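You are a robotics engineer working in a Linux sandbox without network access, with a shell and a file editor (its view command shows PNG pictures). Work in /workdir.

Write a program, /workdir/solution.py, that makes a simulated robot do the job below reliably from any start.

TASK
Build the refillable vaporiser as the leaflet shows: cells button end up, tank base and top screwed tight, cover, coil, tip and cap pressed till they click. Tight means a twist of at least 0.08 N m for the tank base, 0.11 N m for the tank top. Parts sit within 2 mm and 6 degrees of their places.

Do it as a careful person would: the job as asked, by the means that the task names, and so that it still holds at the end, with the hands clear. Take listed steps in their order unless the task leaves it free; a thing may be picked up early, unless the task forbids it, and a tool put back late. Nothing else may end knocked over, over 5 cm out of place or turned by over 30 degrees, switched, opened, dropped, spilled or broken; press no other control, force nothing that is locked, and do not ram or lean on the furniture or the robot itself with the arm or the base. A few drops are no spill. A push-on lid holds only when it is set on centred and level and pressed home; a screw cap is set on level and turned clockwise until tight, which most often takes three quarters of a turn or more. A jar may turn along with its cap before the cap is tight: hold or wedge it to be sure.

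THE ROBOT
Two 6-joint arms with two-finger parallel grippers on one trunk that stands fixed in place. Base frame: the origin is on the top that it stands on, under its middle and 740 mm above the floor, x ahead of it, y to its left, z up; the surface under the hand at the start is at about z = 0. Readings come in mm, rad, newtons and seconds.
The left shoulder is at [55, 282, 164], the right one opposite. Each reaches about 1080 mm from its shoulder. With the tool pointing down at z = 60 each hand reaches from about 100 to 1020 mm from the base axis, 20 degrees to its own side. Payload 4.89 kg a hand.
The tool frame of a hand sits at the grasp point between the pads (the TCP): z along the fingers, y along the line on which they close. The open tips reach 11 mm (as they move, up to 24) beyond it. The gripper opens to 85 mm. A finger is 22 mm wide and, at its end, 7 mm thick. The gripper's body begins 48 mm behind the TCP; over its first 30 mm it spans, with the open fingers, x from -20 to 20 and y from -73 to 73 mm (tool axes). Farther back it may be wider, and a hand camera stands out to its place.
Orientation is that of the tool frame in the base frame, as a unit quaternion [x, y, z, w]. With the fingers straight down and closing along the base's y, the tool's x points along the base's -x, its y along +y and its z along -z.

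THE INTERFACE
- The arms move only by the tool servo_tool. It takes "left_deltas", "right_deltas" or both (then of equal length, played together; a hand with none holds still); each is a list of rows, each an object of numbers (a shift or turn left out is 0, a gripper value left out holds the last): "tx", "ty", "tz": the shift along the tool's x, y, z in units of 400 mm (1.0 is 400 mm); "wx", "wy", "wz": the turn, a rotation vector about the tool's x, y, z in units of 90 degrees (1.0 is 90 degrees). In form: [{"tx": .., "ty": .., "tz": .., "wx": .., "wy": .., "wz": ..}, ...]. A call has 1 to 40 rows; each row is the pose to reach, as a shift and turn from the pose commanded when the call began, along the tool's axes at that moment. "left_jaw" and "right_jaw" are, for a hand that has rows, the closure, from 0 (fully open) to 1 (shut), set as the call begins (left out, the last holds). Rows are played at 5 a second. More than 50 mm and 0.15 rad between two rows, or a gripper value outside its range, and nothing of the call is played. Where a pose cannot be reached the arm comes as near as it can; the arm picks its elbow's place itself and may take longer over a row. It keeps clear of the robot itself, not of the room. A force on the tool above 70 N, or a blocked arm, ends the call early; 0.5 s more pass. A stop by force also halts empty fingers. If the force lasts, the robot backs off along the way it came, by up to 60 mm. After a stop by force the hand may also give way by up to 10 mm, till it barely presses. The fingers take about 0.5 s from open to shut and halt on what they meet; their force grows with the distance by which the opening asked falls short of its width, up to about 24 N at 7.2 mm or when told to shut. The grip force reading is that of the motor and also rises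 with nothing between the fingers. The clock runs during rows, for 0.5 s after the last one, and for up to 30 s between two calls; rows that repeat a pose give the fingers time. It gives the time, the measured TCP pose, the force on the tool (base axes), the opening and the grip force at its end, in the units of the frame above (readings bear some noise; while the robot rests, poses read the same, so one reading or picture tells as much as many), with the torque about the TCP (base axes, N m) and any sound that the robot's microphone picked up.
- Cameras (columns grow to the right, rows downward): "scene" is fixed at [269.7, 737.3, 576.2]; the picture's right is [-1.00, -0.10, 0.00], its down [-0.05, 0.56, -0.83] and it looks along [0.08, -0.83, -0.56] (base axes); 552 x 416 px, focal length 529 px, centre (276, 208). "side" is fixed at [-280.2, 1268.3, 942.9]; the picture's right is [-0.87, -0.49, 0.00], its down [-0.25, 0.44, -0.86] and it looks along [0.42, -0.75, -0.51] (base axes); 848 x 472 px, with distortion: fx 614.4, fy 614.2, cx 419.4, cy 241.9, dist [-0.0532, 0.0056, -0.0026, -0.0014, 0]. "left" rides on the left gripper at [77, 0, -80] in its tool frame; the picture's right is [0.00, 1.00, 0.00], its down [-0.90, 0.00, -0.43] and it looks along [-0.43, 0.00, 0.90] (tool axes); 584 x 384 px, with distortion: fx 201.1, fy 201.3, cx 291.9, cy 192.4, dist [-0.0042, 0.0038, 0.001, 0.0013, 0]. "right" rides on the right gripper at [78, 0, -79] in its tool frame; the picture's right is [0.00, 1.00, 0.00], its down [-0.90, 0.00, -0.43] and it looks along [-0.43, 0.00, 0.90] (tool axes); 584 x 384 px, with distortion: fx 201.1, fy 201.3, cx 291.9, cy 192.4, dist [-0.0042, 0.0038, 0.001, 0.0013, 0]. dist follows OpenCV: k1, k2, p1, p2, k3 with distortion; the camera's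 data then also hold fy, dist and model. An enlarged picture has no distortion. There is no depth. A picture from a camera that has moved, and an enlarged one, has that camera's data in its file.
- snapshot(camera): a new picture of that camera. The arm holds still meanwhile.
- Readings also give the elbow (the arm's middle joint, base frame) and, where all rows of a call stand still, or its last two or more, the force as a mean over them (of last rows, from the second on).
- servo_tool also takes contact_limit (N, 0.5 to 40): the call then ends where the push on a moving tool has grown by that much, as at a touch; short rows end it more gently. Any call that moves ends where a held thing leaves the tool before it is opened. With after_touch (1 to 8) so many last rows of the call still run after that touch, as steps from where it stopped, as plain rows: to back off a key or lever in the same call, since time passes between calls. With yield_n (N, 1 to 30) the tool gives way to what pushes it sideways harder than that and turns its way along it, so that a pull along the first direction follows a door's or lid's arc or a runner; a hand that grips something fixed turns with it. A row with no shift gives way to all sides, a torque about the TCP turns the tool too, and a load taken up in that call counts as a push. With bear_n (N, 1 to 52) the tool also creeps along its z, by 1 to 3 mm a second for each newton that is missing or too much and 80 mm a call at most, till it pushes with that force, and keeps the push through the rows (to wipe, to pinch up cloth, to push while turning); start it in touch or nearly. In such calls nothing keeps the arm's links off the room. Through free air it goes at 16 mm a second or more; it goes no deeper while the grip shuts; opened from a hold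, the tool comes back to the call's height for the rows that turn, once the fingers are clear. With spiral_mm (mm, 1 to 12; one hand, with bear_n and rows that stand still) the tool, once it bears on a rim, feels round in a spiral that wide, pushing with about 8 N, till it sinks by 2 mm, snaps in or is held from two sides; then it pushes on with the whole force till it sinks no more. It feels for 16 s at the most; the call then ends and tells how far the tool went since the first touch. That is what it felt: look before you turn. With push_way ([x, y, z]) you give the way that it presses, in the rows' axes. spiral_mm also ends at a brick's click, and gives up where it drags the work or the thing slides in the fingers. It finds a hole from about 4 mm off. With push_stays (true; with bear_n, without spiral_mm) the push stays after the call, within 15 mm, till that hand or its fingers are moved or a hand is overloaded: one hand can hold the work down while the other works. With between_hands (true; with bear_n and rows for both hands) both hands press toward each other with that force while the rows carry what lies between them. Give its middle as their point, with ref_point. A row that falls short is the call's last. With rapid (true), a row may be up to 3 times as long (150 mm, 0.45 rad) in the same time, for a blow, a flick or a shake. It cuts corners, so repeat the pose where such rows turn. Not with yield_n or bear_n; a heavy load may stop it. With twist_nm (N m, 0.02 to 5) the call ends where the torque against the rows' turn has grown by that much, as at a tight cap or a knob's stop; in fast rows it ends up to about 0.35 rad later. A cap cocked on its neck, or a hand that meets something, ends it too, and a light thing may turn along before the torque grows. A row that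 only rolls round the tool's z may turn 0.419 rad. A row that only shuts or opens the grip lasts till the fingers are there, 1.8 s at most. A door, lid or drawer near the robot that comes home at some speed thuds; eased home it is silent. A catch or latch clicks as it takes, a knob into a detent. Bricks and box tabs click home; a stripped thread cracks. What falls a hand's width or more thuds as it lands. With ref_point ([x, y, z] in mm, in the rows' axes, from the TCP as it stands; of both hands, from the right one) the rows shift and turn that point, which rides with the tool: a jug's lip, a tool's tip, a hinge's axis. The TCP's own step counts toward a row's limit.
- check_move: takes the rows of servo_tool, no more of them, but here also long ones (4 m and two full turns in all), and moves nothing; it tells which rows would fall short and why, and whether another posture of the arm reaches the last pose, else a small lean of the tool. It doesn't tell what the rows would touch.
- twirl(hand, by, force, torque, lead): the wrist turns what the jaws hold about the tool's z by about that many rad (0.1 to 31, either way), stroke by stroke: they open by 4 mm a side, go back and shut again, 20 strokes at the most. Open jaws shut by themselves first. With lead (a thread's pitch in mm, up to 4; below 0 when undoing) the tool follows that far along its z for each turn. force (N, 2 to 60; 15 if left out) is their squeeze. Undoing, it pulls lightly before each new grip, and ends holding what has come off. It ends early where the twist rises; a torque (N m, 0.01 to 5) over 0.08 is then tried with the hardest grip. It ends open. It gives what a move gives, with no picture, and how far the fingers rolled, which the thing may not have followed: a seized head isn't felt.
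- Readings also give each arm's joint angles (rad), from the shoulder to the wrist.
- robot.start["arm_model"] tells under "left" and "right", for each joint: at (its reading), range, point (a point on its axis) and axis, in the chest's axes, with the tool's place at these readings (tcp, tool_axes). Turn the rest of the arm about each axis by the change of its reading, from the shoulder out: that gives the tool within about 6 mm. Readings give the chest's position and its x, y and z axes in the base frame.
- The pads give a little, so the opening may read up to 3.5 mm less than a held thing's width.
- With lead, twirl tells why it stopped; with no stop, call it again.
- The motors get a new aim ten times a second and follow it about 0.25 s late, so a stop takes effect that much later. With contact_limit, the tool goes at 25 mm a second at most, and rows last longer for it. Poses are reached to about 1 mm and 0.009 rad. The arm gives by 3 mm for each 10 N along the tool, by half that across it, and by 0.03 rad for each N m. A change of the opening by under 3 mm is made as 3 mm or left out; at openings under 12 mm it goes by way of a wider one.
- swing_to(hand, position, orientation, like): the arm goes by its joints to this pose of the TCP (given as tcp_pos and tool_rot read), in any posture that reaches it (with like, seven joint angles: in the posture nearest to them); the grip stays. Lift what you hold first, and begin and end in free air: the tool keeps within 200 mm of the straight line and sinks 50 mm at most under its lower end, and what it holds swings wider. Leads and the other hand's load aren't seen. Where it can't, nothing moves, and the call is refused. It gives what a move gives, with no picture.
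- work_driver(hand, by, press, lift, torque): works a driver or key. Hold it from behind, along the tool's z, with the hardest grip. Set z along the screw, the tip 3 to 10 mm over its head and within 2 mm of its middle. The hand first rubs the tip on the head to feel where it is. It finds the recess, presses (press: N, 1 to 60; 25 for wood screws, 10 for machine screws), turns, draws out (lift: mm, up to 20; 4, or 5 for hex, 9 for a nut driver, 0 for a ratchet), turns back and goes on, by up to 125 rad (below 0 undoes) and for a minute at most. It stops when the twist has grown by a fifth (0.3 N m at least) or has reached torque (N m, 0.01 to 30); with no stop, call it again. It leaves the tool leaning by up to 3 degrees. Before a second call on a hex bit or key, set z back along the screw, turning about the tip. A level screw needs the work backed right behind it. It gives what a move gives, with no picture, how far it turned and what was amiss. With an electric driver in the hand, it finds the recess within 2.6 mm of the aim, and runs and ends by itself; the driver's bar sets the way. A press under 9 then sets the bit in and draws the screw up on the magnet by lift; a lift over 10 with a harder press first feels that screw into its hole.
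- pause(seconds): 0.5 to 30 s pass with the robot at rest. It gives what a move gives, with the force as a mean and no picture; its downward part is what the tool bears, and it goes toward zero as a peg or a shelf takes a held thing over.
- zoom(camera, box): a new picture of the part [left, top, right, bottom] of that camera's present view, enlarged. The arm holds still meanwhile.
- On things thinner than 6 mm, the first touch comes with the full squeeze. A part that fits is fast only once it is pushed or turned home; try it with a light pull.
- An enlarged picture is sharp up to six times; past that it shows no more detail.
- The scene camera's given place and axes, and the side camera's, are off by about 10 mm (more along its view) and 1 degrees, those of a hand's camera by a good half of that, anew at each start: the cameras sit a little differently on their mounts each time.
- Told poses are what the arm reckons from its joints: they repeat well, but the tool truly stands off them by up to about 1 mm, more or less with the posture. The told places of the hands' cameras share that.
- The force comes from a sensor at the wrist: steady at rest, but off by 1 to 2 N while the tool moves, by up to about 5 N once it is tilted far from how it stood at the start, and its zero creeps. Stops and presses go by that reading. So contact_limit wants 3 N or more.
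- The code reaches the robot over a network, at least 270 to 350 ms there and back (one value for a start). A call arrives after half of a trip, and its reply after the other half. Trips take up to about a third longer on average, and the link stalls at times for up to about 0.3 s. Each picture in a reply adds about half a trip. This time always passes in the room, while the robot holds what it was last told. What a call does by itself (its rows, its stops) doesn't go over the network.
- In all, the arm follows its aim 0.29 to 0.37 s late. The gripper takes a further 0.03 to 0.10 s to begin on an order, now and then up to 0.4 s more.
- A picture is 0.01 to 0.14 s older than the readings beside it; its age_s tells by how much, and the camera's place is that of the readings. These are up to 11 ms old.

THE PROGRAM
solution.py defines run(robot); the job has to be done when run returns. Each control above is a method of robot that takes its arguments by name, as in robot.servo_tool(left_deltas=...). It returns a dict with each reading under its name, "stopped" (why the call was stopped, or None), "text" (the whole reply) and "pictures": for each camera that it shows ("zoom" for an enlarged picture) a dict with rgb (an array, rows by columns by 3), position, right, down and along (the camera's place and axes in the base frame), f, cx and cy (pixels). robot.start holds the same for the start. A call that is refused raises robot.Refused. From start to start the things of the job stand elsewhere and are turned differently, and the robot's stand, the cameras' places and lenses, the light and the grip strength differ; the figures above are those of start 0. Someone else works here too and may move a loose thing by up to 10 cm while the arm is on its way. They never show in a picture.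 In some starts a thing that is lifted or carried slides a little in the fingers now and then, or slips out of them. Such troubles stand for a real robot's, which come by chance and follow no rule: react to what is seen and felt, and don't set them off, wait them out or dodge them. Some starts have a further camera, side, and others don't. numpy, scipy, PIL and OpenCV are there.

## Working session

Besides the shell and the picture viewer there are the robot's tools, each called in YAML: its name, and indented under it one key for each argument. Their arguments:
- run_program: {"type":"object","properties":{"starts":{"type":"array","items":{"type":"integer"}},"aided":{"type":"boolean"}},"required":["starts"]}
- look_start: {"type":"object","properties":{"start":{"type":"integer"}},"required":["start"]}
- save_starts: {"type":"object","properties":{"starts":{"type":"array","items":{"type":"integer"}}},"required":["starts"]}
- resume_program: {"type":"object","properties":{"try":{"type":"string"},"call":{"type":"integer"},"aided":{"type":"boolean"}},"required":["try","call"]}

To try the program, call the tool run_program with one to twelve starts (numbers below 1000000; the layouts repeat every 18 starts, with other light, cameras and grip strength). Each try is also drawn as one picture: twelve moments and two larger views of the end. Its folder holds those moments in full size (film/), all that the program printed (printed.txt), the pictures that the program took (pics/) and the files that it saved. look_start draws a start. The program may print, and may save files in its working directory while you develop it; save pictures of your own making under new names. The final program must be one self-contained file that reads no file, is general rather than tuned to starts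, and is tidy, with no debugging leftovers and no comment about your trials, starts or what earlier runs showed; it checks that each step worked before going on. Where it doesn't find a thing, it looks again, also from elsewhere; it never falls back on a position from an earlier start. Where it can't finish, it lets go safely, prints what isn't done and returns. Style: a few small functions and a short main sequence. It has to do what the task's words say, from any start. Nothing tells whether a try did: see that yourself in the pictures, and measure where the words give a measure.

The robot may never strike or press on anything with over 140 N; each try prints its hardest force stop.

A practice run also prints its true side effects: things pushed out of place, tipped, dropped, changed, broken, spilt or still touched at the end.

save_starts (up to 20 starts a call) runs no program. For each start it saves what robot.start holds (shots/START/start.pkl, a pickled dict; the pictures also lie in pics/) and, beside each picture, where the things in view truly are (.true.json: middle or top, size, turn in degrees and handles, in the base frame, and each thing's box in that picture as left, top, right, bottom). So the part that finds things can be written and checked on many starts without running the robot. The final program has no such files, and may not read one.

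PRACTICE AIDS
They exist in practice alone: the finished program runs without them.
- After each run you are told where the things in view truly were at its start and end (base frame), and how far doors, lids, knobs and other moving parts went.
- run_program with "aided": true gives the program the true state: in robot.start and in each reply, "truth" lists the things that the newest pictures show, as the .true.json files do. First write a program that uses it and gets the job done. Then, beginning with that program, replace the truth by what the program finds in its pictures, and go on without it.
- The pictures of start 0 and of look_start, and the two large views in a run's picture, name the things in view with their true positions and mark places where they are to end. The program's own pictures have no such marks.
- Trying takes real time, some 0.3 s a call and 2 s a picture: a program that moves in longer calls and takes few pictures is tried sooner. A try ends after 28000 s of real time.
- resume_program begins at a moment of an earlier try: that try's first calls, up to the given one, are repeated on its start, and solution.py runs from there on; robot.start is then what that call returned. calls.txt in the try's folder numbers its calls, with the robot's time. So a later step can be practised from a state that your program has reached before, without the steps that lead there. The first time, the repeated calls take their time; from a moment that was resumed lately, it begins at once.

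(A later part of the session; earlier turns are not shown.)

```bash
cd /workdir; cat src/40_vision.py src/45_chart.py
```

```text
# ------------------------------------------------------------------ pictures

LENS_LEAN = 25.5 * DEG
LOOKING_DISTANCE, LOOKING_OPENING = 215, 45
NOMINAL_MOUNT = pose((77, 0, -80), turn(-LENS_LEAN * Y) @ turn(np.pi / 2 * Z))
HUES = {"red": (-34, 16), "orange": (-4, 9), "yellow": (18, 11), "green": (125, 28)}     # degrees: middle, half width


def ramp(value, nothing, all_of_it):
    return np.clip((value - nothing) / (all_of_it - nothing), 0, 1)


def sample(image, pixels):
    flat = np.resize(pixels.astype(np.float32).reshape(-1, 2), (pixels.size // 2048 + 1, 1024, 2))
    values = cv2.remap(image, flat, None, cv2.INTER_LINEAR, borderMode=cv2.BORDER_REPLICATE)
    return values.reshape(-1, *image.shape[2:])[:pixels.size // 2].reshape(*pixels.shape[:-1], *image.shape[2:])


def tints(rgb):
    """How warm, how green and how light each pixel is. The first two don't change with the exposure."""
    red, green, blue = np.moveaxis(np.log(cv2.GaussianBlur(np.float32(rgb), (0, 0), 0.8) + 10), -1, 0)
    return red - blue, green - (red + blue) / 2, (red + green + blue) / 3


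def glass_maps(warm, green, light, table, table_tint, pixels_per_mm):
    """Glass shows where it faces up: a rim as a light ridge, a flank as a sheen that is lighter and paler than the table."""
    def over_table(values):
        return cv2.GaussianBlur(values, (0, 0), blur) - cv2.blur(table * values, wide) / (cv2.blur(table, wide) + 1e-3)
    blur = max(0.8, 0.5 * pixels_per_mm)
    wide, narrow, glint, fringe = ((int(mm * pixels_per_mm) | 1,) * 2 for mm in (60, 7, 3, 5))
    ridge = cv2.morphologyEx(cv2.GaussianBlur(light, (0, 0), blur), cv2.MORPH_TOPHAT, np.ones(narrow))
    bluish = np.uint8((warm / table_tint[0] > .4) & (abs(green - table_tint[1]) < .13))
    bluish = cv2.erode(cv2.morphologyEx(bluish, cv2.MORPH_CLOSE, np.ones(glint)), np.ones(glint))
    return {"glass": ramp(ridge, .025, .08) * (cv2.erode(table, np.ones(fringe)) > .3),
            "sheen": ramp(over_table(light), .04, .12) * ramp(over_table(warm), 0, .04) * bluish}


def colour_maps(rgb, table_tint, pixels_per_mm):
    """For each colour's name, how clearly each pixel shows it, from 0 to 1."""
    warm, green, light = tints(rgb)
    hue, vivid = np.arctan2(green, warm) / DEG, ramp(np.hypot(warm, green), .15, .3)
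    maps = {name: vivid * ramp(abs(hue - middle), half + 3, half - 3) for name, (middle, half) in HUES.items()}
    table = ramp(warm / table_tint[0], .5, .7) * ramp(abs(green - table_tint[1]), .16, .1) * ramp(light, 3.4, 3.7)
    grey = np.clip(1 - table - sum(maps.values()), 0, 1)
    lighter = light - np.percentile(light[table >= min(table.max(), .9)], 70)
    dark = np.maximum(grey * ramp(lighter, .3, .1), ramp(lighter, -.6, -.9) * (1 - maps["green"]) * (1 - maps["red"]))
    maps.update(glass_maps(warm, green, light, table, table_tint, pixels_per_mm), table=table, grey=grey, dark=dark)
    return {name: np.uint8(255 * values) for name, values in maps.items()}


class View:
    """A picture from a hand's camera, with the robot as it stood at that time."""

    def __init__(self, picture, hand):
        self.rgb, self.focal = np.asarray(picture["rgb"]), picture["f"]
        self.centre = vec(picture["cx"], picture["cy"]) - 0.5
        self.hand, self.tool, self.opening, self.grasp = hand, hand.tool, hand.opening, hand.grasp
        self.screens = np.vstack([hand.spheres(), hand.other.spheres(), STAND])
        self.size = vec(*self.rgb.shape[1::-1])
        self.blurs = {}

    @property
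    def camera(self):
        return self.tool @ self.hand.mount

    @cached_property
    def maps(self):
        return colour_maps(self.rgb, self.hand.bench.tint, self.focal / max(self.camera[2, 3], 200))

    @cached_property
    def unscreened(self):
        """A coarse mask of the pixels in which the robot doesn't show."""
        grid = np.moveaxis(np.mgrid[0:self.size[1]:4, 0:self.size[0]:4][::-1], 0, -1)
        rays = unit(np.dstack([(grid - self.centre) / self.focal, np.ones(grid.shape[:2])]))
        middles, radii = carry(inv(self.camera), self.screens[:, :3]), self.screens[:, 3] + 3
        outside = norm(middles, axis=1) > radii + 5
        limits = np.sqrt(norm(middles[outside], axis=1) ** 2 - radii[outside] ** 2)
        return np.float32((rays @ middles[outside].T < limits).all(-1))

    def screen(self, spheres=np.zeros((0, 4))):
        """Adds spheres through which it doesn't see, and has the mask drawn anew."""
        self.screens = np.vstack([self.screens, spheres])
        vars(self).pop("unscreened", None)

    def pixels(self, in_camera):
        return self.centre + self.focal * in_camera[..., :2] / np.maximum(in_camera[..., 2:], 1)

    def project(self, points):
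        return self.pixels(carry(inv(self.camera), points))

    def shows(self, pixels):
        return ((pixels > 1) & (pixels < self.size - 2)).all(-1)

    def shows_freely(self, pixels):
        return self.shows(pixels) & (sample(self.unscreened, pixels / 4) > .9)

    def share(self, colour, pixels):
        return sample(self.maps[colour], pixels) / np.float32(255)

    def colours(self, pixels, blur):
        if blur not in self.blurs:
            self.blurs[blur] = cv2.GaussianBlur(np.sqrt(self.rgb + np.float32(8)) * 20, (0, 0), blur)
        return sample(self.blurs[blur], pixels)

    def trace(self, pieces, in_camera):
        """The visible edge points of a shape, their pixels and their normals in the picture."""
        in_tool = self.hand.mount @ in_camera
        screens = [(block, in_tool) for block in finger_blocks(self.opening)]
        if self.grasp is not None and self.grasp.part.pieces is not pieces:
            screens += [(piece, inv(self.grasp.hold) @ in_tool) for piece in self.grasp.part.pieces]
        points, ways = outline(pieces, inv(in_camera)[:3, 3], screens)
        pixels = self.pixels(carry(in_camera, points))
        normals = unit(self.pixels(carry(in_camera, points + 0.1 * ways)) - pixels)[:, ::-1] * (1, -1)
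        return points, pixels, normals

    def nearest_edges(self, pixels, normals, reach):
        """How far along each normal the nearest clear edge lies, and how clear it is (0 to 1)."""
        steps = np.arange(-reach - 1, reach + 1.1, 0.5)
        rays = pixels[:, None] + normals[:, None] * steps[:, None]
        profile = sum(self.colours(rays + k * normals[:, None, ::-1] * (1, -1), 1.0) for k in (-1.5, 0, 1.5)) / 3
        slope = norm(profile[:, 2:] - profile[:, :-2], axis=2)
        before, at, after, steps = slope[:, :-2], slope[:, 1:-1], slope[:, 2:], steps[2:-2]
        clear = ((at >= before) & (at > after)) * at ** 2 / (at ** 2 + 9)
        best = np.arange(len(at)), np.argmax(clear * at ** 0.25 * np.exp(-(steps / reach) ** 2), 1)
        finer = 0.25 * (after - before)[best] / np.maximum((2 * at - before - after)[best], 1e-6)
        return steps[best[1]] + np.clip(finer, -.25, .25), clear[best] * self.shows(pixels)


# ------------------------------------------------------------ fitting shapes

class Sight:
    """How a part at about a given pose should show in a view. It rates stacks of poses near that one, from 0 to 1."""

    def __init__(self, view, part, T):
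        self.view, self.part, self.in_camera = view, part, inv(view.camera) @ T
        self.colour = "sheen" if part.colour == "glass" and T[2, 2] < .9 else part.colour

    @cached_property
    def edges(self):
        points, _, normals = self.view.trace(self.part.pieces, self.in_camera)
        return thinned(points, 120), thinned(normals, 120)

    @cached_property
    def looks(self):
        return self.part.looks(inv(self.in_camera)[:3, 3], self.colour)

    def pixels(self, points, poses):
        poses = inv(self.view.camera) @ poses
        return self.view.pixels(points @ poses[:, :3, :3].transpose(0, 2, 1) + poses[:, None, :3, 3])

    def rate_edges(self, poses, grain):
        points, normals = self.edges
        if len(points) < 10:
            return np.zeros(len(poses))
        pixels = self.pixels(points, poses)
        blur = max(1.0, round(0.5 * grain * self.view.focal / norm(self.in_camera[:3, 3])))
        across, along = (norm(self.view.colours(pixels + way, blur) - self.view.colours(pixels - way, blur), axis=-1)
                         for way in (blur * normals, blur * normals[:, ::-1] * (1, -1)))
        return (np.maximum(across - along, 0) / (across + 6) * self.view.shows(pixels)).mean(1)

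    def rate_colours(self, poses):
        def share(colour, points):
            return self.view.share(colour, self.pixels(points, poses)).mean(1)
        groups, beside = self.looks
        if not groups or not len(beside):
            return np.zeros(len(poses))
        logs = [np.log(share(colour, points) + .02) for colour, _, points in groups]
        within = np.exp(np.average(logs, 0, [weight for _, weight, _ in groups]))
        return within * (1 - share(self.colour, beside))


def around(T, pivot, reach, count, turns=(0,), axes=(X, Y)):
    """A stack of poses near T: shifted within reach along two axes, and turned about the third."""
    steps = np.linspace(-reach, reach, count)
    shifts = np.zeros((count * count, 4, 4))
    shifts[:, :3, 3] = vec(*itertools.product(steps, steps)) @ vec(*axes)
    return np.vstack([turned(T, angle * np.cross(*axes), carry(T, pivot)) + shifts for angle in turns])


def search(views, part, T, reach, turning=0.0, by_colour=True, axes=(X, Y)):
    """The pose near T, in the plane of two axes, at which the part's edges and colours fit best, and its rating."""
    sights = [Sight(view, part, T) for view in views]
    while reach > 0.4:
        poses = around(T, part.middle, reach, 7, np.unique(np.linspace(-turning, turning, 5)), axes)
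        ratings = np.mean([sight.rate_edges(poses, reach / 3) * (sight.rate_colours(poses) if by_colour else 1)
                           for sight in sights], 0)
        T, reach, turning = poses[ratings.argmax()], reach / 2.5, turning / 2.5
    return T, ratings.max()


def nudged(T, change, pivot=np.zeros(3)):
    """T after a shift and a turn (three numbers each, in the outer axes) about one of its own points."""
    return shifted(turned(T, change[3:6], carry(T, pivot)), change[:3])


def fit(views, part, guess, leeway, frame=np.eye(4), lowest=-1, pivot=None):
    """Lays the part's edges, from a height upward, on those of the pictures, within a leeway along the frame's axes.
    Returns its pose, and the share of its edges that the pictures bear out."""
    def placed(x):
        return frame @ nudged(inv(frame) @ guess, x * leeway, part.middle if pivot is None else pivot)

    def misfit(x):
        rows, T = [x], placed(x)
        for view, points, edges, normals, clear in matches:
            miss = ((view.project(carry(T, points)) - edges) * normals).sum(1)
            rows.append(clear * miss / np.sqrt((1 + abs(miss)) * len(miss) / 150))
        return np.concatenate(rows)
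    x = np.zeros(6)
    for reach in (6, 4, 2.5, 2):
        matches, borne = [], [[0]]
        for view in views:
            traced = view.trace(part.pieces, inv(view.camera) @ placed(x))
            points, pixels, normals = (rows[traced[0][:, 2] > lowest] for rows in traced)
            if len(points) > 10:
                offsets, clear = view.nearest_edges(pixels, normals, reach)
                matches.append((view, points, pixels + normals * offsets[:, None], normals, clear))
                borne.append(clear * (abs(offsets) < 1.3))
        x = least_squares(misfit, x, max_nfev=8).x
    return placed(x), np.concatenate(borne).mean()


def views_of(views, point, radius):
    """The views that show a ball round the point most nearly."""
    rim = point + radius * np.vstack([np.eye(3), -np.eye(3)])
    whole = [view for view in views if view.shows_freely(view.project(rim)).sum() >= 5]
    return sorted(whole, key=lambda view: norm(view.camera[:3, 3] - point))[:4]


def identify(views, part, spots, reach):
    """The ways in which the part may rest near one of the spots, with their ratings, best first."""
    guesses = []
    for spot in spots:
        chosen = views_of(views, vec(*spot[:2], part.height / 2), part.size / 2)
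        for T in part.rests(spot) if chosen else ():
            poses = around(T, part.middle, reach, int(np.clip(reach * 12 / part.size, 7, 17)) | 1)
            ratings = np.mean([Sight(view, part, T).rate_colours(poses) for view in chosen], 0)
            guesses.append((ratings.max() * len(chosen) / (len(chosen) + .7), poses[ratings.argmax()], chosen))
    guesses.sort(key=lambda guess: -guess[0])
    found, tried, axis = [], [], 2 if part.round else 0
    for first, T, chosen in guesses:
        alike = any(norm((T - S)[:2, 3]) < part.size / 2 and abs(T - S)[2].max() < .01 and T[:3, axis] @ S[:3, axis] > .9
                    for S in tried)
        if first > guesses[0][0] / 2.5 and not alike and len(tried) < 40:
            tried.append(T)
            upright = abs(T[2, 2]) > .99 and part.round
            T, rating = search(chosen, part, T, 3 + part.size / 12, 0 if upright else min(.3, 10 / part.size))
            doubts = sum(norm(T[:2, 3] - spot[:2]) < 20 for spot in part.mistaken) + 0.4 * (T[2, 2] < .99)
            found.append((T, rating * 0.6 ** doubts * len(chosen) / (len(chosen) + .7)))
    return sorted(found, key=lambda pair: -pair[1]) or [(None, 0.0)]


def calibrate(hand, views, part, spot):
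    """Finds how the camera sits on the hand, from where the views see the middle of a part that stands near the spot.
    Returns the part's pose and the number of views that agree on it."""
    def misfit(x, height):
        hand.mount = nudged(NOMINAL_MOUNT, x[:6] * vec(5, 5, 6, .01, .01, .01))
        misses = np.ravel([(view.project(x[6:]) - pixel) / view.focal * 1e5 / norm(view.camera[:3, 3] - x[6:])
                           for view, pixel in seen])
        return np.r_[x[:6], misses / np.sqrt(1 + misses ** 2 / 8), (x[8] - height[0]) / height[1]]
    seen = []
    for view in views:
        T, rating = identify([view], part, [spot], 20)[0]
        if rating > .1:
            T = fit([view], part, T, vec(3, 3, 10, 0, 0, 0), view.camera)[0]
            seen.append((view, view.project(carry(T, part.middle))))
    x = least_squares(misfit, np.r_[np.zeros(6), spot[:2], 10], args=[(10, 30)]).x
    T = min(part.rests(x[6:]), key=lambda T: abs(carry(T, part.middle)[2] - x[8]))
    result = least_squares(misfit, x, args=[(carry(T, part.middle)[2], .3)])
    misses = misfit(result.x, (0, 1))[6:-1].reshape(-1, 2)
    for view in views:
        view.screen()
    return shifted(T, (result.x[6:] - x[6:]) * (1, 1, 0)), (norm(misses, axis=1) < 1.6).sum()


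# ------------------------------------------------------- charting the bench

def grid(step):
    """Points of the bench top, by x and y."""
    x, y = np.mgrid[-120:800:step, -760:640:step].astype(np.float32)
    return np.dstack([x, y, 0 * x])


def gather(views, colour, points):
    """For each view, how clearly it shows the colour at each point; NaN where it doesn't show the point."""
    shown = np.full((len(views), *points.shape[:-1]), np.nan, np.float32)
    for view, values in zip(views, shown):
        pixels = view.project(points)
        free = view.shows_freely(pixels)
        values[free] = view.share(colour, pixels[free])
    return shown


def table_tint(views):
    points = grid(10)[18:48, 45:105]
    pixels = [(view, (seen := view.project(points))[view.shows_freely(seen)]) for view in views]
    return np.median(np.vstack([sample(np.dstack(tints(view.rgb)[:2]), at) for view, at in pixels]), 0)


def table_behind(views, points):
    """How clearly any view sees the table through each point; NaN where none shows the point."""
    return np.fmax.reduce(gather(views, "table", points))


def chart_room(bench, views):
    """Finds the bench's edges and the leaflets that lean on it."""
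    top = grid(4)
    seen = table_behind(views, top)
    table = ndimage.binary_opening(seen > .5, np.ones((7, 7)))
    bench.front_edge = top[table.sum(1) > .6 * np.isfinite(seen).sum(1), 0, 0].min() + 8
    bench.back_wall = top[table.sum(1) > 10, 0, 0].max() - 12
    bench.right_wall = top[0, table.sum(0) > 10, 1].min() + 12
    bench.unseen = 150, top[0, np.isfinite(seen[85:140]).mean(0) > .7, 1].max()
    holes = sum(table_behind(views, top + z * vec(BOARD_SLOPE, 0, 1)) > .5 for z in (15, 40, 70, 100, 140, 180))
    board = (table_behind(views, top + 2 * Z) < .5) & (holes < 2) & (top[..., 0] > 300)
    board = ndimage.binary_opening(board, np.ones((3, 5)))
    board = ndimage.binary_propagation(ndimage.binary_opening(board, np.ones((3, 45))), mask=board)
    edge = np.where(board, top[..., 0] - 3, 2000).min(0)
    edge[edge > ndimage.minimum_filter1d(edge, 41) + 40] = 2000       # shade beside a leaflet
    bench.rows, bench.board_edge = top[0, :, 1], ndimage.minimum_filter1d(edge, 7)


def distance_to(parts, points):
    """How far each point lies from the parts, seen from above."""
    shadows = [carry(part.place, np.vstack([part.skin, part.middle]))[:, :2] for part in parts if part.place is not None]
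    return cKDTree(np.vstack(shadows + [vec(0, 0)])).query(points[..., :2], distance_upper_bound=200)[0]


def chart_clutter(bench, views):
    """Finds what else stands on the bench, layer by layer: space is free where a view sees the table through it."""
    for view, part in itertools.product(views, bench.parts):
        if part.place is not None:
            view.screen(np.insert(part.outposts(part.place), 3, part.size / 6, axis=1))
    top, clutter, stems = grid(4), [], False
    taken = (table_behind(views, top + 2 * Z) < .5) & bench.holds(top)
    from_robot = np.min([norm(top - foot * (1, 1, 0), axis=2) for foot in (0 * X, SHOULDER, SHOULDER * (1, -1, 1))], 0)
    posted = [part for part in bench.parts if part.post and part.place is not None and part.place[2, 3] > 5]
    allowed = (ndimage.binary_dilation(taken, iterations=3) & (from_robot > 115)
               & (distance_to(bench.parts, top) > 9) & (distance_to(posted, top) > 17))
    taken = ndimage.binary_opening(taken & allowed, np.ones((2, 2)))
    for height in (2, 8, 14, 20, 28, 38, *range(50, TALLEST, 10)):
        if height < 135:        # what gets this high may end in a pin that is too thin to be seen
            solid = allowed.copy()
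            solid[allowed] = np.nan_to_num(table_behind(views, top[allowed] + height * Z), nan=height < 25) < .5
            heads = stems & ndimage.binary_opening(solid, np.hypot(*np.mgrid[-2:3, -2:3]) < 2.5)
            taken = heads | solid & ndimage.binary_dilation(taken)
        if height == 70:        # and what gets this high may be a thin stem that bears a head
            stems = ndimage.binary_dilation(taken, iterations=3)
        clutter.append(top[taken] + height * Z)
    bench.clutter = np.vstack(clutter)


def likely_spots(bench, views, part, colour):
    """The places where the views agree on a patch of a colour of the part that no other part accounts for."""
    points = grid(3)
    spread = min(part.size / 2.2, 12) / 3
    score = np.zeros(points.shape[:2], np.float32)
    heights = (8, 30) if part.size > 30 else (8, part.post + 3 if part.post else part.height)
    for height in {"glass": [part.height], "sheen": [16]}.get(colour, heights):
        shown = gather(views, colour, points + height * Z)
        mean = np.nansum(shown, 0) / (np.isfinite(shown).sum(0) + .5)
        score = np.maximum(score, ndimage.gaussian_filter(mean, spread) - ndimage.gaussian_filter(mean, 2.5 * spread))
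    peaks = (score == ndimage.maximum_filter(score, 7)) & (score > 0.01) & bench.holds(points) & (points[..., 1] < 470)
    spots = points[peaks][np.argsort(-score[peaks])]
    return spots[distance_to([other for other in bench.parts if other is not part], spots) > 8]
```

```bash
cd /workdir; cat src/50_motion.py src/60_planning.py
```

```text
# -------------------------------------------------------------------- motion

GIVE = 0.3      # mm by which the arm gives along the tool for each newton
BOARD_SLOPE = 0.51
TALLEST = 190   # that anything but a leaflet is taken to be
PARKED = vec(1.6, -0.05, 0.6, 3.1, np.pi / 2, 0)      # stretched upward, out of the other arm's way
ASIDE = vec(0, -0.35, 1.0, 0.65, np.pi / 2, 0)
MOST_STEPS = 30


class Bench:
    """What the arms have to keep clear of."""

    def __init__(self, parts):
        self.front_edge, self.back_wall, self.right_wall = -60.0, 630.0, -530.0
        self.unseen = (150, 600)                             # x and y beyond which the bench is out of sight
        self.rows = np.arange(-800.0, 1000.0, 4.0)
        self.board_edge = np.full(len(self.rows), 380.0)     # for each row, where a leaning leaflet begins
        self.clutter = np.zeros((0, 3))
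        self.level = 80.0       # till the bench is charted, anything may stand this high anywhere
        self.parts = parts      # the body, and the parts that are still loose
        self.tint = None        # of the bench top in the hand's pictures
        self.surveys = 0
        self.in_doubt = False   # whether all of this should be looked at anew
        self.tree = None

    def rebuild(self, without=()):
        clouds = [carry(part.place, part.skin) for part in self.parts if part.place is not None and part not in without]
        self.tree = cKDTree(np.vstack([self.clutter, vec(0, 0, 0)] + clouds))

    def admit(self, spheres):
        """Moves the walls back to where they leave room for spheres that are known to be free."""
        x, y, _, r = spheres.T
        self.back_wall, self.right_wall = max(self.back_wall, (x + r).max() + 4), min(self.right_wall, (y - r).min() - 4)

    def holds(self, spots):
        x, y = spots[..., 0], spots[..., 1]
        back = np.minimum(self.back_wall, np.interp(y, self.rows, self.board_edge))
        return (x > self.front_edge) & (x < back - 6) & (y > self.right_wall)

    def gap(self, spheres):
        """For each row of spheres, the least gap to the room and to the things on the bench, up to 40 mm."""
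        x, y, z, r = np.moveaxis(spheres, -1, 0)
        to_unseen = np.max([self.unseen[0] - x, self.unseen[1] - y, z - TALLEST], 0)
        gap = np.min([y - self.right_wall, self.back_wall - x, to_unseen], 0)
        edge = ndimage.minimum_filter1d(self.board_edge, 3)
        for aside in (0, -15, 15, -40, 40, -70, 70):
            ahead = np.interp(y + aside, self.rows, edge) - x
            board = np.maximum(0.89 * ahead + 0.45 * z, z - 270)
            gap = np.minimum(gap, np.hypot(np.maximum(board, 0), aside) + np.minimum(board, 0) * (aside == 0))
        low = z - r < TALLEST + 40
        gap[low] = np.minimum(gap[low], self.tree.query(spheres[low][:, :3], distance_upper_bound=120)[0])
        return np.minimum((gap - r).min(-1), 40)


class Hand:
    """An arm with its gripper and camera."""

    def __init__(self, robot, name, bench):
        self.robot, self.name, self.bench, self.side = robot, name, bench, 1 if name == "left" else -1
        self.mount, self.other = NOMINAL_MOUNT, None
        self.grasp = None                   # how it holds a part, while it does
        self.clicked = self.tuned = False
        self.wariness = 0                   # further room that it leaves to the robot, once a move was cut short for that
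        self.bumps = self.planning_since = 0
        self.lens = robot.start["pictures"][name]
        self.read(robot.start)
        self.aim = self.tool                # the pose last commanded, from which rows count

    def read(self, reply):
        self.tool = pose(reply[self.name + "_tcp_pos"], Rotation.from_quat(reply[self.name + "_tool_rot"]).as_matrix())
        self.force, self.torque = (vec(*reply[self.name + key]) for key in ("_contact_force", "_torque"))
        self.opening, self.grip_force = reply[self.name + "_gripper_width"], reply[self.name + "_gripper_force"]
        self.joints = joints_for(self.tool, self.side, limited=False)
        self.clicked |= bool(re.search("heard.*(snap|click)", reply["text"]))
        self.wariness += 6 * ("would meet" in reply["text"])

    def rows(self, poses):
        steps = [inv(self.aim) @ T for T in poses]
        return [dict(zip(("tx", "ty", "tz", "wx", "wy", "wz"),
                         np.r_[S[:3, 3] / 400, rotation_vector(S[:3, :3]) / (np.pi / 2)].tolist())) for S in steps]

    def servo(self, poses, opening=None, **options):
        """Plays the poses, one a row. Returns the last reply."""
        if opening is not None:
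            options[self.name + "_jaw"] = float(np.clip(1 - opening / 85, 0, 1))
        for first in range(0, len(poses), 40):
            batch = poses[first:first + 40]
            reply = self.robot.servo_tool(**{self.name + "_deltas": self.rows(batch)}, **options)
            self.read(reply)
            off = norm(self.tool[:3, 3] - batch[-1][:3, 3])
            if reply["stopped"] or off > 4.5 and "bear_n" not in options:
                self.aim = self.tool
                break
            if "bear_n" in options:
                push = np.clip(self.force[2], 0, options["bear_n"])
                self.aim = self.tool @ pose((min(push / 3, 1) + GIVE * push) * Z)
                break
            self.aim = between(batch[-1], self.tool, off / 3.5 + 1e-9)[0] if off < 2.5 else self.tool
        return reply

    def line(self, goal, step=30, **options):
        return self.servo(between(self.aim, goal, step) + [goal], **options)

    def rise(self, height):
        self.line(shifted(self.tool, height * Z), 15)

    def relax(self):
        self.line(self.tool)

    def roll(self, angle, step, **options):
        """Turns about the axis of what it holds, else about its own; clockwise from above where the angle is positive."""
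        count = int(abs(angle) / step) + 1
        turns = [angle * min(k / count, 1) for k in range(1, count + 3)]
        pivot, axis = (0 * Z, Z) if self.grasp is None else (self.grasp.hold[:3, 3], -self.grasp.hold[:3, 2])
        return self.servo([self.aim @ turned(np.eye(4), by * axis, pivot) for by in turns], **options)

    def jaws(self, opening):
        return self.servo([self.aim] * 2, opening)

    def pause(self, seconds=0.5):
        self.read(self.robot.pause(seconds=seconds))

    def zoom(self, corner, share):
        """An enlarged picture of a share of the camera's view, from a corner given in shares too."""
        box = np.r_[corner, corner + share] * np.tile(np.shape(self.lens["rgb"])[1::-1], 2)
        return View(self.robot.zoom(camera=self.name, box=box.tolist())["pictures"]["zoom"], self)

    def picture(self, points, margin):
        """An enlarged picture that holds the points, with a margin."""
        seen = carry(inv(self.tool @ self.mount), points)
        pixels = np.vstack([self.lens["f"] * (seen[:, :2] + side * margin) / np.maximum(seen[:, 2:], 1) for side in (-1, 1)])
        shares = (pixels + (self.lens["cx"], self.lens["cy"])) / np.shape(self.lens["rgb"])[1::-1]
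        share = np.clip(np.ptp(shares, axis=0).max(), 1 / 6, 1)
        return self.zoom(np.clip((shares.min(0) + shares.max(0) - share) / 2, 0, 1 - share), share)

    def spheres(self):
        arm, tools = arm_spheres(self.joints, self.side)
        hand = np.vstack([hand_spheres(self.opening), pad_spheres(self.opening)])
        return np.hstack([arm, spheres_at(tools, hand)])[0]

    def gaps(self, joints, opening, load=None, touching=False):
        """For rows of joint angles, the least gap to anything. Pads and load may be touching the bench top."""
        arm, tools = arm_spheres(joints, self.side)
        hand, tips = spheres_at(tools, hand_spheres(opening)), pad_spheres(opening)
        if load is not None:
            tips = np.vstack([tips, np.c_[load, np.full(len(load), 2.0)]])
        tips = spheres_at(tools, tips)
        moving = np.hstack([arm[:, 4:] + (0, 0, 0, 4), hand])
        lowest = np.hstack([moving[:, 7:]] + [tips] * (not touching))
        others = np.vstack([STAND + (0, 0, 0, 6), self.other.spheres() + (0, 0, 0, 20)])
        to_robot = np.min([gap_between(np.hstack([arm[:, 1:3], moving, tips[:, ::7]]), others),
                           gap_between(np.hstack([arm[:, 22:], hand, tips[:, ::7]]), arm[:, :10]) - 24,
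                           gap_between(arm[:, 4:11], POLE) - 36, gap_between(hand[:, :1], arm[:, 14:25])], 0)
        to_top = (lowest[..., 2] - lowest[..., 3]).min(1) + 5 - self.bench.level
        to_things = self.bench.gap(np.hstack([arm[:, 4:22] + (0, 0, 0, 14), moving[:, 18:], tips]))
        return np.min([to_things, to_top, to_robot - self.wariness], 0)

    def room(self, poses, opening, load=None):
        """The least gap at each of the tool's poses; far below zero where the arm doesn't reach."""
        joints = [joints_for(T, self.side) for T in poses]
        reached = np.array([j is not None for j in joints])
        gaps = np.full(len(poses), -999.0)
        if reached.any():
            gaps[reached] = self.gaps(vec(*[j for j in joints if j is not None]), opening, load, touching=True)
        return gaps

    def load(self):
        return np.zeros((0, 3)) if self.grasp is None else self.grasp.part.outposts(self.grasp.hold)

    def route(self, goal, opening):
        """Joint angles that lead to the goal through free air, or None."""
        def gaps(way):
            return self.gaps(way, opening, self.load())

        def lifted(joints, height, aside=(0, 0)):
            tool = arm_spheres(joints, self.side)[1][0]
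            low = carry(tool, np.vstack([pad_spheres(opening)[:, :3], self.load()]))[:, 2].min()
            higher = joints_for(shifted(tool, vec(*aside, max(height - low, 0))), self.side)
            return joints if higher is None else higher

        def detour():
            height, middle = chance.uniform(headroom, 330), (self.joints + goal) / 2 + chance.normal(0, .4, 6)
            up, down = (lifted(end, height, chance.normal(0, 25, 2)) for end in (self.joints, goal))
            return [up, np.clip(middle, JOINT_LOW, JOINT_HIGH), down]

        def rated(stops, margin):
            stops = [self.joints, *stops, goal]
            way = np.vstack([np.linspace(a, b, int(abs(b - a).max() / 0.025) + 2)[1:] for a, b in zip(stops, stops[1:])])
            gain = 0.4 * np.arange(len(way))
            needed = np.minimum(np.clip(min(first, last), 3, margin), np.minimum(first + gain, last + gain[::-1])) - 1.5
            if (gaps(way[::6]) < needed[::6]).any() or ((found := gaps(way)) < needed).any():
                return np.inf, way
            return len(way) + np.maximum(25 - found, 0).sum(), way
        if goal is None:
            return None
        first, last = gaps(vec(self.joints, goal))
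        near = norm((arm_spheres(goal, self.side)[1][0] - self.tool)[:2, 3]) < 115
        headroom = max(95, self.bench.parts[0].height + 15)
        chance = np.random.default_rng(self.bumps)
        plain = [[]] * int(near) + [[lifted(self.joints, z), lifted(goal, z)] for z in headroom + vec(0, 40, 90, 160)]
        for count, margin in ((0, 12), (40, 12), (0, 6), (150, 6))[self.bumps > 0:] if last >= -4 else ():
            ways = [detour() for _ in range(count)] or plain
            cost, way = min((rated(stops, margin) for stops in ways), key=lambda pair: pair[0])
            if cost < np.inf:
                return way
        return None

    def swing(self, joints, opening=None):
        """Goes through free air to the joint angles, setting the jaws on the way."""
        self.bench.rebuild()
        if (way := self.route(joints, max(self.opening, opening or 0))) is None:
            raise Setback(f"the {self.name} arm finds no free way")
        dense, poses = arm_spheres(way, self.side)[1], [self.aim]
        for k, (T, after) in enumerate(zip(dense, dense[1:])):
            step = inv(poses[-1]) @ after
            longest = 25 if k < 4 or k > len(dense) - 6 else 43
            if norm(step[:3, 3]) > longest or norm(rotation_vector(step[:3, :3])) > 0.13:
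                poses += between(poses[-1], T, 45, 0.14)
        reply = self.servo(poses[1:] + between(poses[-1], dense[-1], 45, 0.14) + [dense[-1]], opening)
        self.bumps = self.bumps + 1 if "force" in str(reply["stopped"]) else 0
        if reply["stopped"] or norm(self.tool[:3, 3] - dense[-1][:3, 3]) > 6:
            raise Setback(f"the {self.name} arm fell short: {reply['stopped'] or 'it keeps clear of the robot'}")

    def may_go(self, first, last, opening):
        """Whether there is a free way to the first pose, and the robot lets the arm take it and go on to the last."""
        if (way := self.route(joints_for(first, self.side), opening)) is None:
            return False
        poses = [*arm_spheres(way[::-(len(way) // 30 + 1)][::-1], self.side)[1], *between(first, last, 15)]
        return "short" not in self.robot.check_move(**{self.name + "_deltas": self.rows(poses[-40:])})["text"]

    def travel(self, goal, opening=None):
        self.swing(joints_for(goal, self.side), opening)

    def viewpoint(self, point, axes, distance, slant=0.0):
        """The tool's pose for a look at a point, along a line that slants from the tool's z toward the fingers."""
        return pose(point - axes @ (self.mount[:3, 3] + distance * turn(-slant * Y) @ Z), axes)


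# ------------------------------------------------------------------ planning

PITCHES = vec(-55, -40, -20, 0, 20, 35) * DEG
LEEWAY = 12         # by how much the jaws open wider than a part
PATIENCE = 240      # seconds after which a search for a plan is given up


@dataclass
class Grasp:
    """A way to take a part."""
    part: Part
    tool: np.ndarray            # the tool's pose where it takes the part
    width: float
    pitch: float = 0            # of the tool, where it sets the part down
    gain: float = 0             # by how much the part stands more upright then
    for_building: bool = False
    hold: np.ndarray = None     # the part's pose in the tool's frame
    bias: np.ndarray = None     # from the hold as the camera makes it out to the true one
    landing: np.ndarray = None  # the tool's pose where it is planned to set the part down

    def __post_init__(self):
        self.hold = inv(self.tool) @ self.part.place
        self.opening = self.width + LEEWAY
        self.squashed = self.part.flat > 0 and self.part.place[2, 3] < self.part.post / 2
        if self.squashed:
            self.width = self.part.flat


def raised_over(T, opening, height):
    """The tool's pose, drawn back and raised till the pads clear a height."""
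    T = shifted(T, -40 * T[:3, 2] * (1, 1, 0))
    return shifted(T, max(height + 18 - carry(T, pad_spheres(opening)[:, :3])[:, 2].min(), 20) * Z)


def room_to_descend(hand, poses, opening, height, load=None):
    """For each of the tool's poses, the least gap on the way down to it from over a height."""
    ways = [(T, (T + (above := raised_over(T, opening, height))) / 2, above) for T in poses]
    return hand.room([T for way in ways for T in way], opening, load).reshape(-1, 3).min(1)


def handiness(hand, poses, gaps):
    """Rates poses by their room, and a little by how near they are to the arm's posture."""
    moves = [abs(joints_for(T, hand.side, limited=False) - hand.joints).max() for T in poses]
    return np.minimum(gaps, 18) + 0.1 * gaps - vec(*moves)


def upright_grasp(hand, part, least):
    """The best way to take a part as it is built in, or None."""
    poses = [part.place @ pose(part.gripped_at(), heading(yaw)) for yaw in circle(24 if part.round else 2)]
    poses = [T for T in poses if T[2, 2] < -.9 and abs(T[2, 1]) < .1 and part.untried(T)]
    if poses:
        gaps = room_to_descend(hand, poses, part.width + LEEWAY, part.top())
        if gaps.max() >= least:
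            best = poses[np.argmax(handiness(hand, poses, gaps) - 99 * (gaps < least))]
            return Grasp(part, best, part.width, for_building=True)
    return None


def sides(part):
    """The headings and widths at which the jaws can close on a part as it rests."""
    axes, widths = part.place[:3, :3].T, np.ptp(part.skin, axis=0)
    faces = [(yaw_of(axes[k]) + np.pi / 2 + half, widths[k]) for k in range(2 * part.round, 3) for half in circle(2)
             if abs(axes[k, 2]) < .1 and widths[k] < 70]
    flanks = circle(16) if abs(axes[2, 2]) > .99 else yaw_of(axes[2]) + circle(2)
    return faces + [(yaw, widths[0]) for yaw in flanks if part.round]


def firmest_hold(part, width, taken, left):
    """The pose in the fingers at which the pads cover most of a part's girth, and yet stay off the bench
    where it is taken and where it is left. These two are the tool's axes there."""
    axes, tip = taken.T @ part.place[:3, :3], fingertip(width)
    girth = part.girth() @ axes.T
    places = vec(*itertools.product(range(-30, 31), [0], range(-35, 35))) + tip * Z - axes @ part.middle
    points = places[:, None] + girth
    covered = ramp(np.minimum(10.5 - abs(points[..., 0]), tip - points[..., 2]), 0, 2.5) * (points[..., 2] > tip - 25)
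    corners = vec((-8, 0, tip - 4), (8, 0, tip - 4))
    heights = np.min([(corners @ up).min() - 3 - places @ up - (part.skin @ (up @ axes)).min()
                      for up in (taken[2], left[2])], 0)
    lever = norm(places + axes @ part.middle - (tip - 6) * Z, axis=1)
    best = np.argmax(np.minimum(covered.sum(1), 14) + 0.5 * np.minimum(heights, 3) - 0.1 * lever - 99 * (heights < .8))
    hold = pose(places[best], axes)
    free = gap_between(hand_spheres(width)[:4], np.c_[part.outposts(hold), np.zeros(40)]) > 0
    return hold if free and heights[best] >= .8 and covered[best].sum() > .3 * min(len(girth), 12) else None


def shifting_grasps(hand, part, least, skew=0.0):
    """Ways to take a part and set it down as upright as can be, best first. Jaws that come askew turn it as they shut."""
    options = []
    for (yaw, width), pitch in itertools.product(sides(part), PITCHES):
        ahead, aside, up = turn(-yaw * Z) @ part.place[:3, 2]
        lean = np.arctan2(ahead, up) if abs(aside) < .5 else 2.0
        righted = [lean - np.clip(lean, -np.pi / 2, np.pi / 2)] if abs(lean) < 2.5 else [np.pi / 2, -np.pi / 2]
        for goal in {lean} if abs(aside) > .5 or skew else {lean, *righted}:
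            last = pitch + (lean - goal + np.pi) % (2 * np.pi) - np.pi
            if PITCHES[0] - .02 < last < PITCHES[-1] + .02:
                options.append((yaw, width, pitch, last, abs(lean) - abs(goal)))
    found = []
    for yaw, width, pitch, last, gain in options:
        if (hold := firmest_hold(part, width, heading(yaw, pitch), heading(yaw, last))) is not None:
            T = turned(part.place @ inv(hold), skew * Z, carry(part.place, part.middle))
            if (gap := room_to_descend(hand, [T], width + LEEWAY, part.top())[0]) >= least and part.untried(T):
                found.append((min(gap, 12) + 30 * gain - 6 * max(abs(pitch), abs(last)), Grasp(part, T, width, last, gain)))
    return [grasp for _, grasp in sorted(found, key=lambda pair: -pair[0])]


def free_spots(bench, part):
    """Places in the middle of the bench with room round them, best first."""
    spots, body = grid(20), bench.parts[0]
    room = np.minimum(bench.tree.query(spots + 5 * Z)[0], distance_to([body], spots) - 40 * (part is not body))
    handy = (bench.holds(spots + 90 * X) & (spots[..., 0] > 130) & (abs(spots[..., 1] - 20) < 290)
             & (norm(spots, axis=2) > 190) & (norm(spots - SHOULDER * (1, -1, 0), axis=2) > 320))
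    merit = np.minimum(room, 75 + part.size) - 0.08 * norm(spots - (300, 60, 0), axis=2)
    merit -= 25 * sum(norm(spots - (*spot[:2], 0), axis=2) < 30 for spot in part.landings)
    roomy, best = handy & (room > part.size + 10), []
    for spot in spots[roomy][np.argsort(-merit[roomy])]:
        if all(norm(spot - other) > 35 for other in best):
            best.append(spot)
    return best[:40]


def leads_on(hand, part, place, least):
    """Whether the work could go on with the part at this place."""
    if part is hand.bench.parts[0]:
        return workable(hand, place, least)
    moved = copy.copy(part)
    moved.place = place
    if place[2, 2] > .9:
        return upright_grasp(hand, moved, least) is not None
    righting = [grasp for grasp in shifting_grasps(hand, moved, least) if grasp.gain > .3]
    return any(plan_landing(hand, grasp) for grasp in righting[:1])


def landings(hand, grasp):
    """Poses of the tool in which to set a part down on a free spot, best first."""
    part, hold = grasp.part, grasp.hold
    for least, spot in itertools.product((10, 4), free_spots(hand.bench, part)):
        poses = [part.resting(spot, heading(yaw, grasp.pitch) @ hold[:3, :3]) @ inv(hold) for yaw in circle(16)]
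        gaps = room_to_descend(hand, poses, grasp.opening, 2 * part.size, part.outposts(hold))
        for k in np.argsort(-handiness(hand, poses, gaps)):
            if time.process_time() > hand.planning_since + PATIENCE:
                return
            if gaps[k] >= least and leads_on(hand, part, poses[k] @ hold, least):
                yield poses[k]


def plan_landing(hand, grasp):
    """Notes where a part could be set down from this grasp. Returns whether there is such a place."""
    grasp.landing = next(landings(hand, grasp), None)
    return grasp.landing is not None


def choose_grasp(hand, part, checked=True):
    """The way to take a part: for building it in if there is room, else for shifting it first."""
    def within_reach(grasp):
        hand.bench.rebuild()
        verdict = not checked or hand.may_go(raised_over(grasp.tool, grasp.opening, part.top()), grasp.tool, grasp.opening)
        hand.bench.rebuild([part])
        return verdict
    hand.bench.rebuild([part])
    hand.planning_since = time.process_time()
    for least, skew in ((4, 0), (1, 0), (-3, 0), (-3, .28), (-3, -.28)):
        grasp = part is not hand.bench.parts[0] and upright_grasp(hand, part, least - 4 * (part.flat > 0))
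        if grasp and within_reach(grasp):
            return grasp
        for grasp in shifting_grasps(hand, part, least, skew)[:12]:
            if within_reach(grasp) and plan_landing(hand, grasp):
                return grasp
    part.place, part.balked = None, []
    raise Setback(f"there is no way to take the {part.name}")


def seat_poses(body_place, part, yaws):
    return [body_place @ pose(part.seat + part.gripped_at(), heading(yaw)) for yaw in yaws]


def seat_room(hand, poses):
    """For poses of the tool at a seat, the least gap there and where the camera looks down on that seat."""
    lookouts = [hand.viewpoint(T[:3, 3], T[:3, :3], LOOKING_DISTANCE) for T in poses]
    return np.minimum(hand.room(poses, 45), hand.room(lookouts, 45))


def free_roll(hand, T):
    """The range of turns about its own z, from this pose, through which the tool is free."""
    turns = np.arange(-60, 61) * 0.1
    joints = joints_for(T, hand.side, limited=False) - hand.side * turns[:, None] * np.eye(6)[5]
    gaps = hand.gaps(joints, 45, touching=True)
    needed = np.where(turns > 0, 6, np.clip(gaps[60] - 1, 2, 6))        # the way back may be as narrow as it is here
    blocked = turns[(abs(joints[:, 5]) > JOINT_HIGH[5] - .1) | (gaps < needed)]
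    return blocked[blocked < 0].max(initial=-6) + .1, blocked[blocked > 0].min(initial=6) - .1


def workable(hand, body_place, least):
    """Whether the hand can build all the remaining parts into a body that stands there."""
    for part in hand.bench.parts[1:]:
        poses = seat_poses(body_place, part, circle(part.headings))
        free = [T for T, gap in zip(poses, seat_room(hand, poses)) if gap >= least]
        if not any(not part.twist or np.ptp(free_roll(hand, T)) > 2 for T in free):
            return False
    return True


def seat_pose(hand, body, part):
    """The tool's best pose for bringing a part to its seat; for a screw, at the start of a long free turn."""
    hand.bench.rebuild([body, part])
    poses = seat_poses(body.place, part, circle(part.headings))
    gaps = seat_room(hand, poses)
    merit = handiness(hand, poses, gaps)
    for k in np.flatnonzero((gaps > 6) & (part.twist > 0)):
        merit[k] += 8 * min(free_roll(hand, poses[k])[1], 4)
    return poses[merit.argmax()]


def lookouts(hand, point, wanted_yaw):
    """Two poses from which to measure what lies at a point: as straight from above as there is room for, and from aslant."""
    ways = vec(*itertools.product(wanted_yaw + circle(24), vec(0, -25, 20, -45, 35) * DEG, (0, .25, .5)))
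    poses = [hand.viewpoint(point, heading(yaw, pitch), LOOKING_DISTANCE, slant) for yaw, pitch, slant in ways]
    rays = unit(vec(*[(T @ hand.mount)[:3, 3] for T in poses]) - point)
    sightlines = np.dstack([point + rays[:, None] * np.linspace(45, 180, 8)[:, None], np.full((len(rays), 8), 8.0)])
    unseen = np.minimum(hand.bench.gap(sightlines), gap_between(sightlines, np.vstack([STAND, hand.other.spheres()]))) < 0
    gaps = hand.room(poses, LOOKING_OPENING)
    merit = np.minimum(gaps, 14) - 999 * (gaps < 4) - 60 * unseen - 10 * abs(ways[:, 1])
    first = np.argmax(merit - 60 * np.arccos(rays[:, 2]) + 4 * np.cos(ways[:, 0] - wanted_yaw))
    apart = np.arccos(np.clip(rays @ rays[first], -1, 1))
    second = np.argmax(merit - 60 * abs(apart - .5) - 20 * np.arccos(rays[:, 2]) + 6 * np.cos(ways[:, 0] - ways[first, 0]))
    if gaps[first] < 4:
        raise Setback(f"the {hand.name} hand finds no place to look from")
    return poses[first], poses[second]
```

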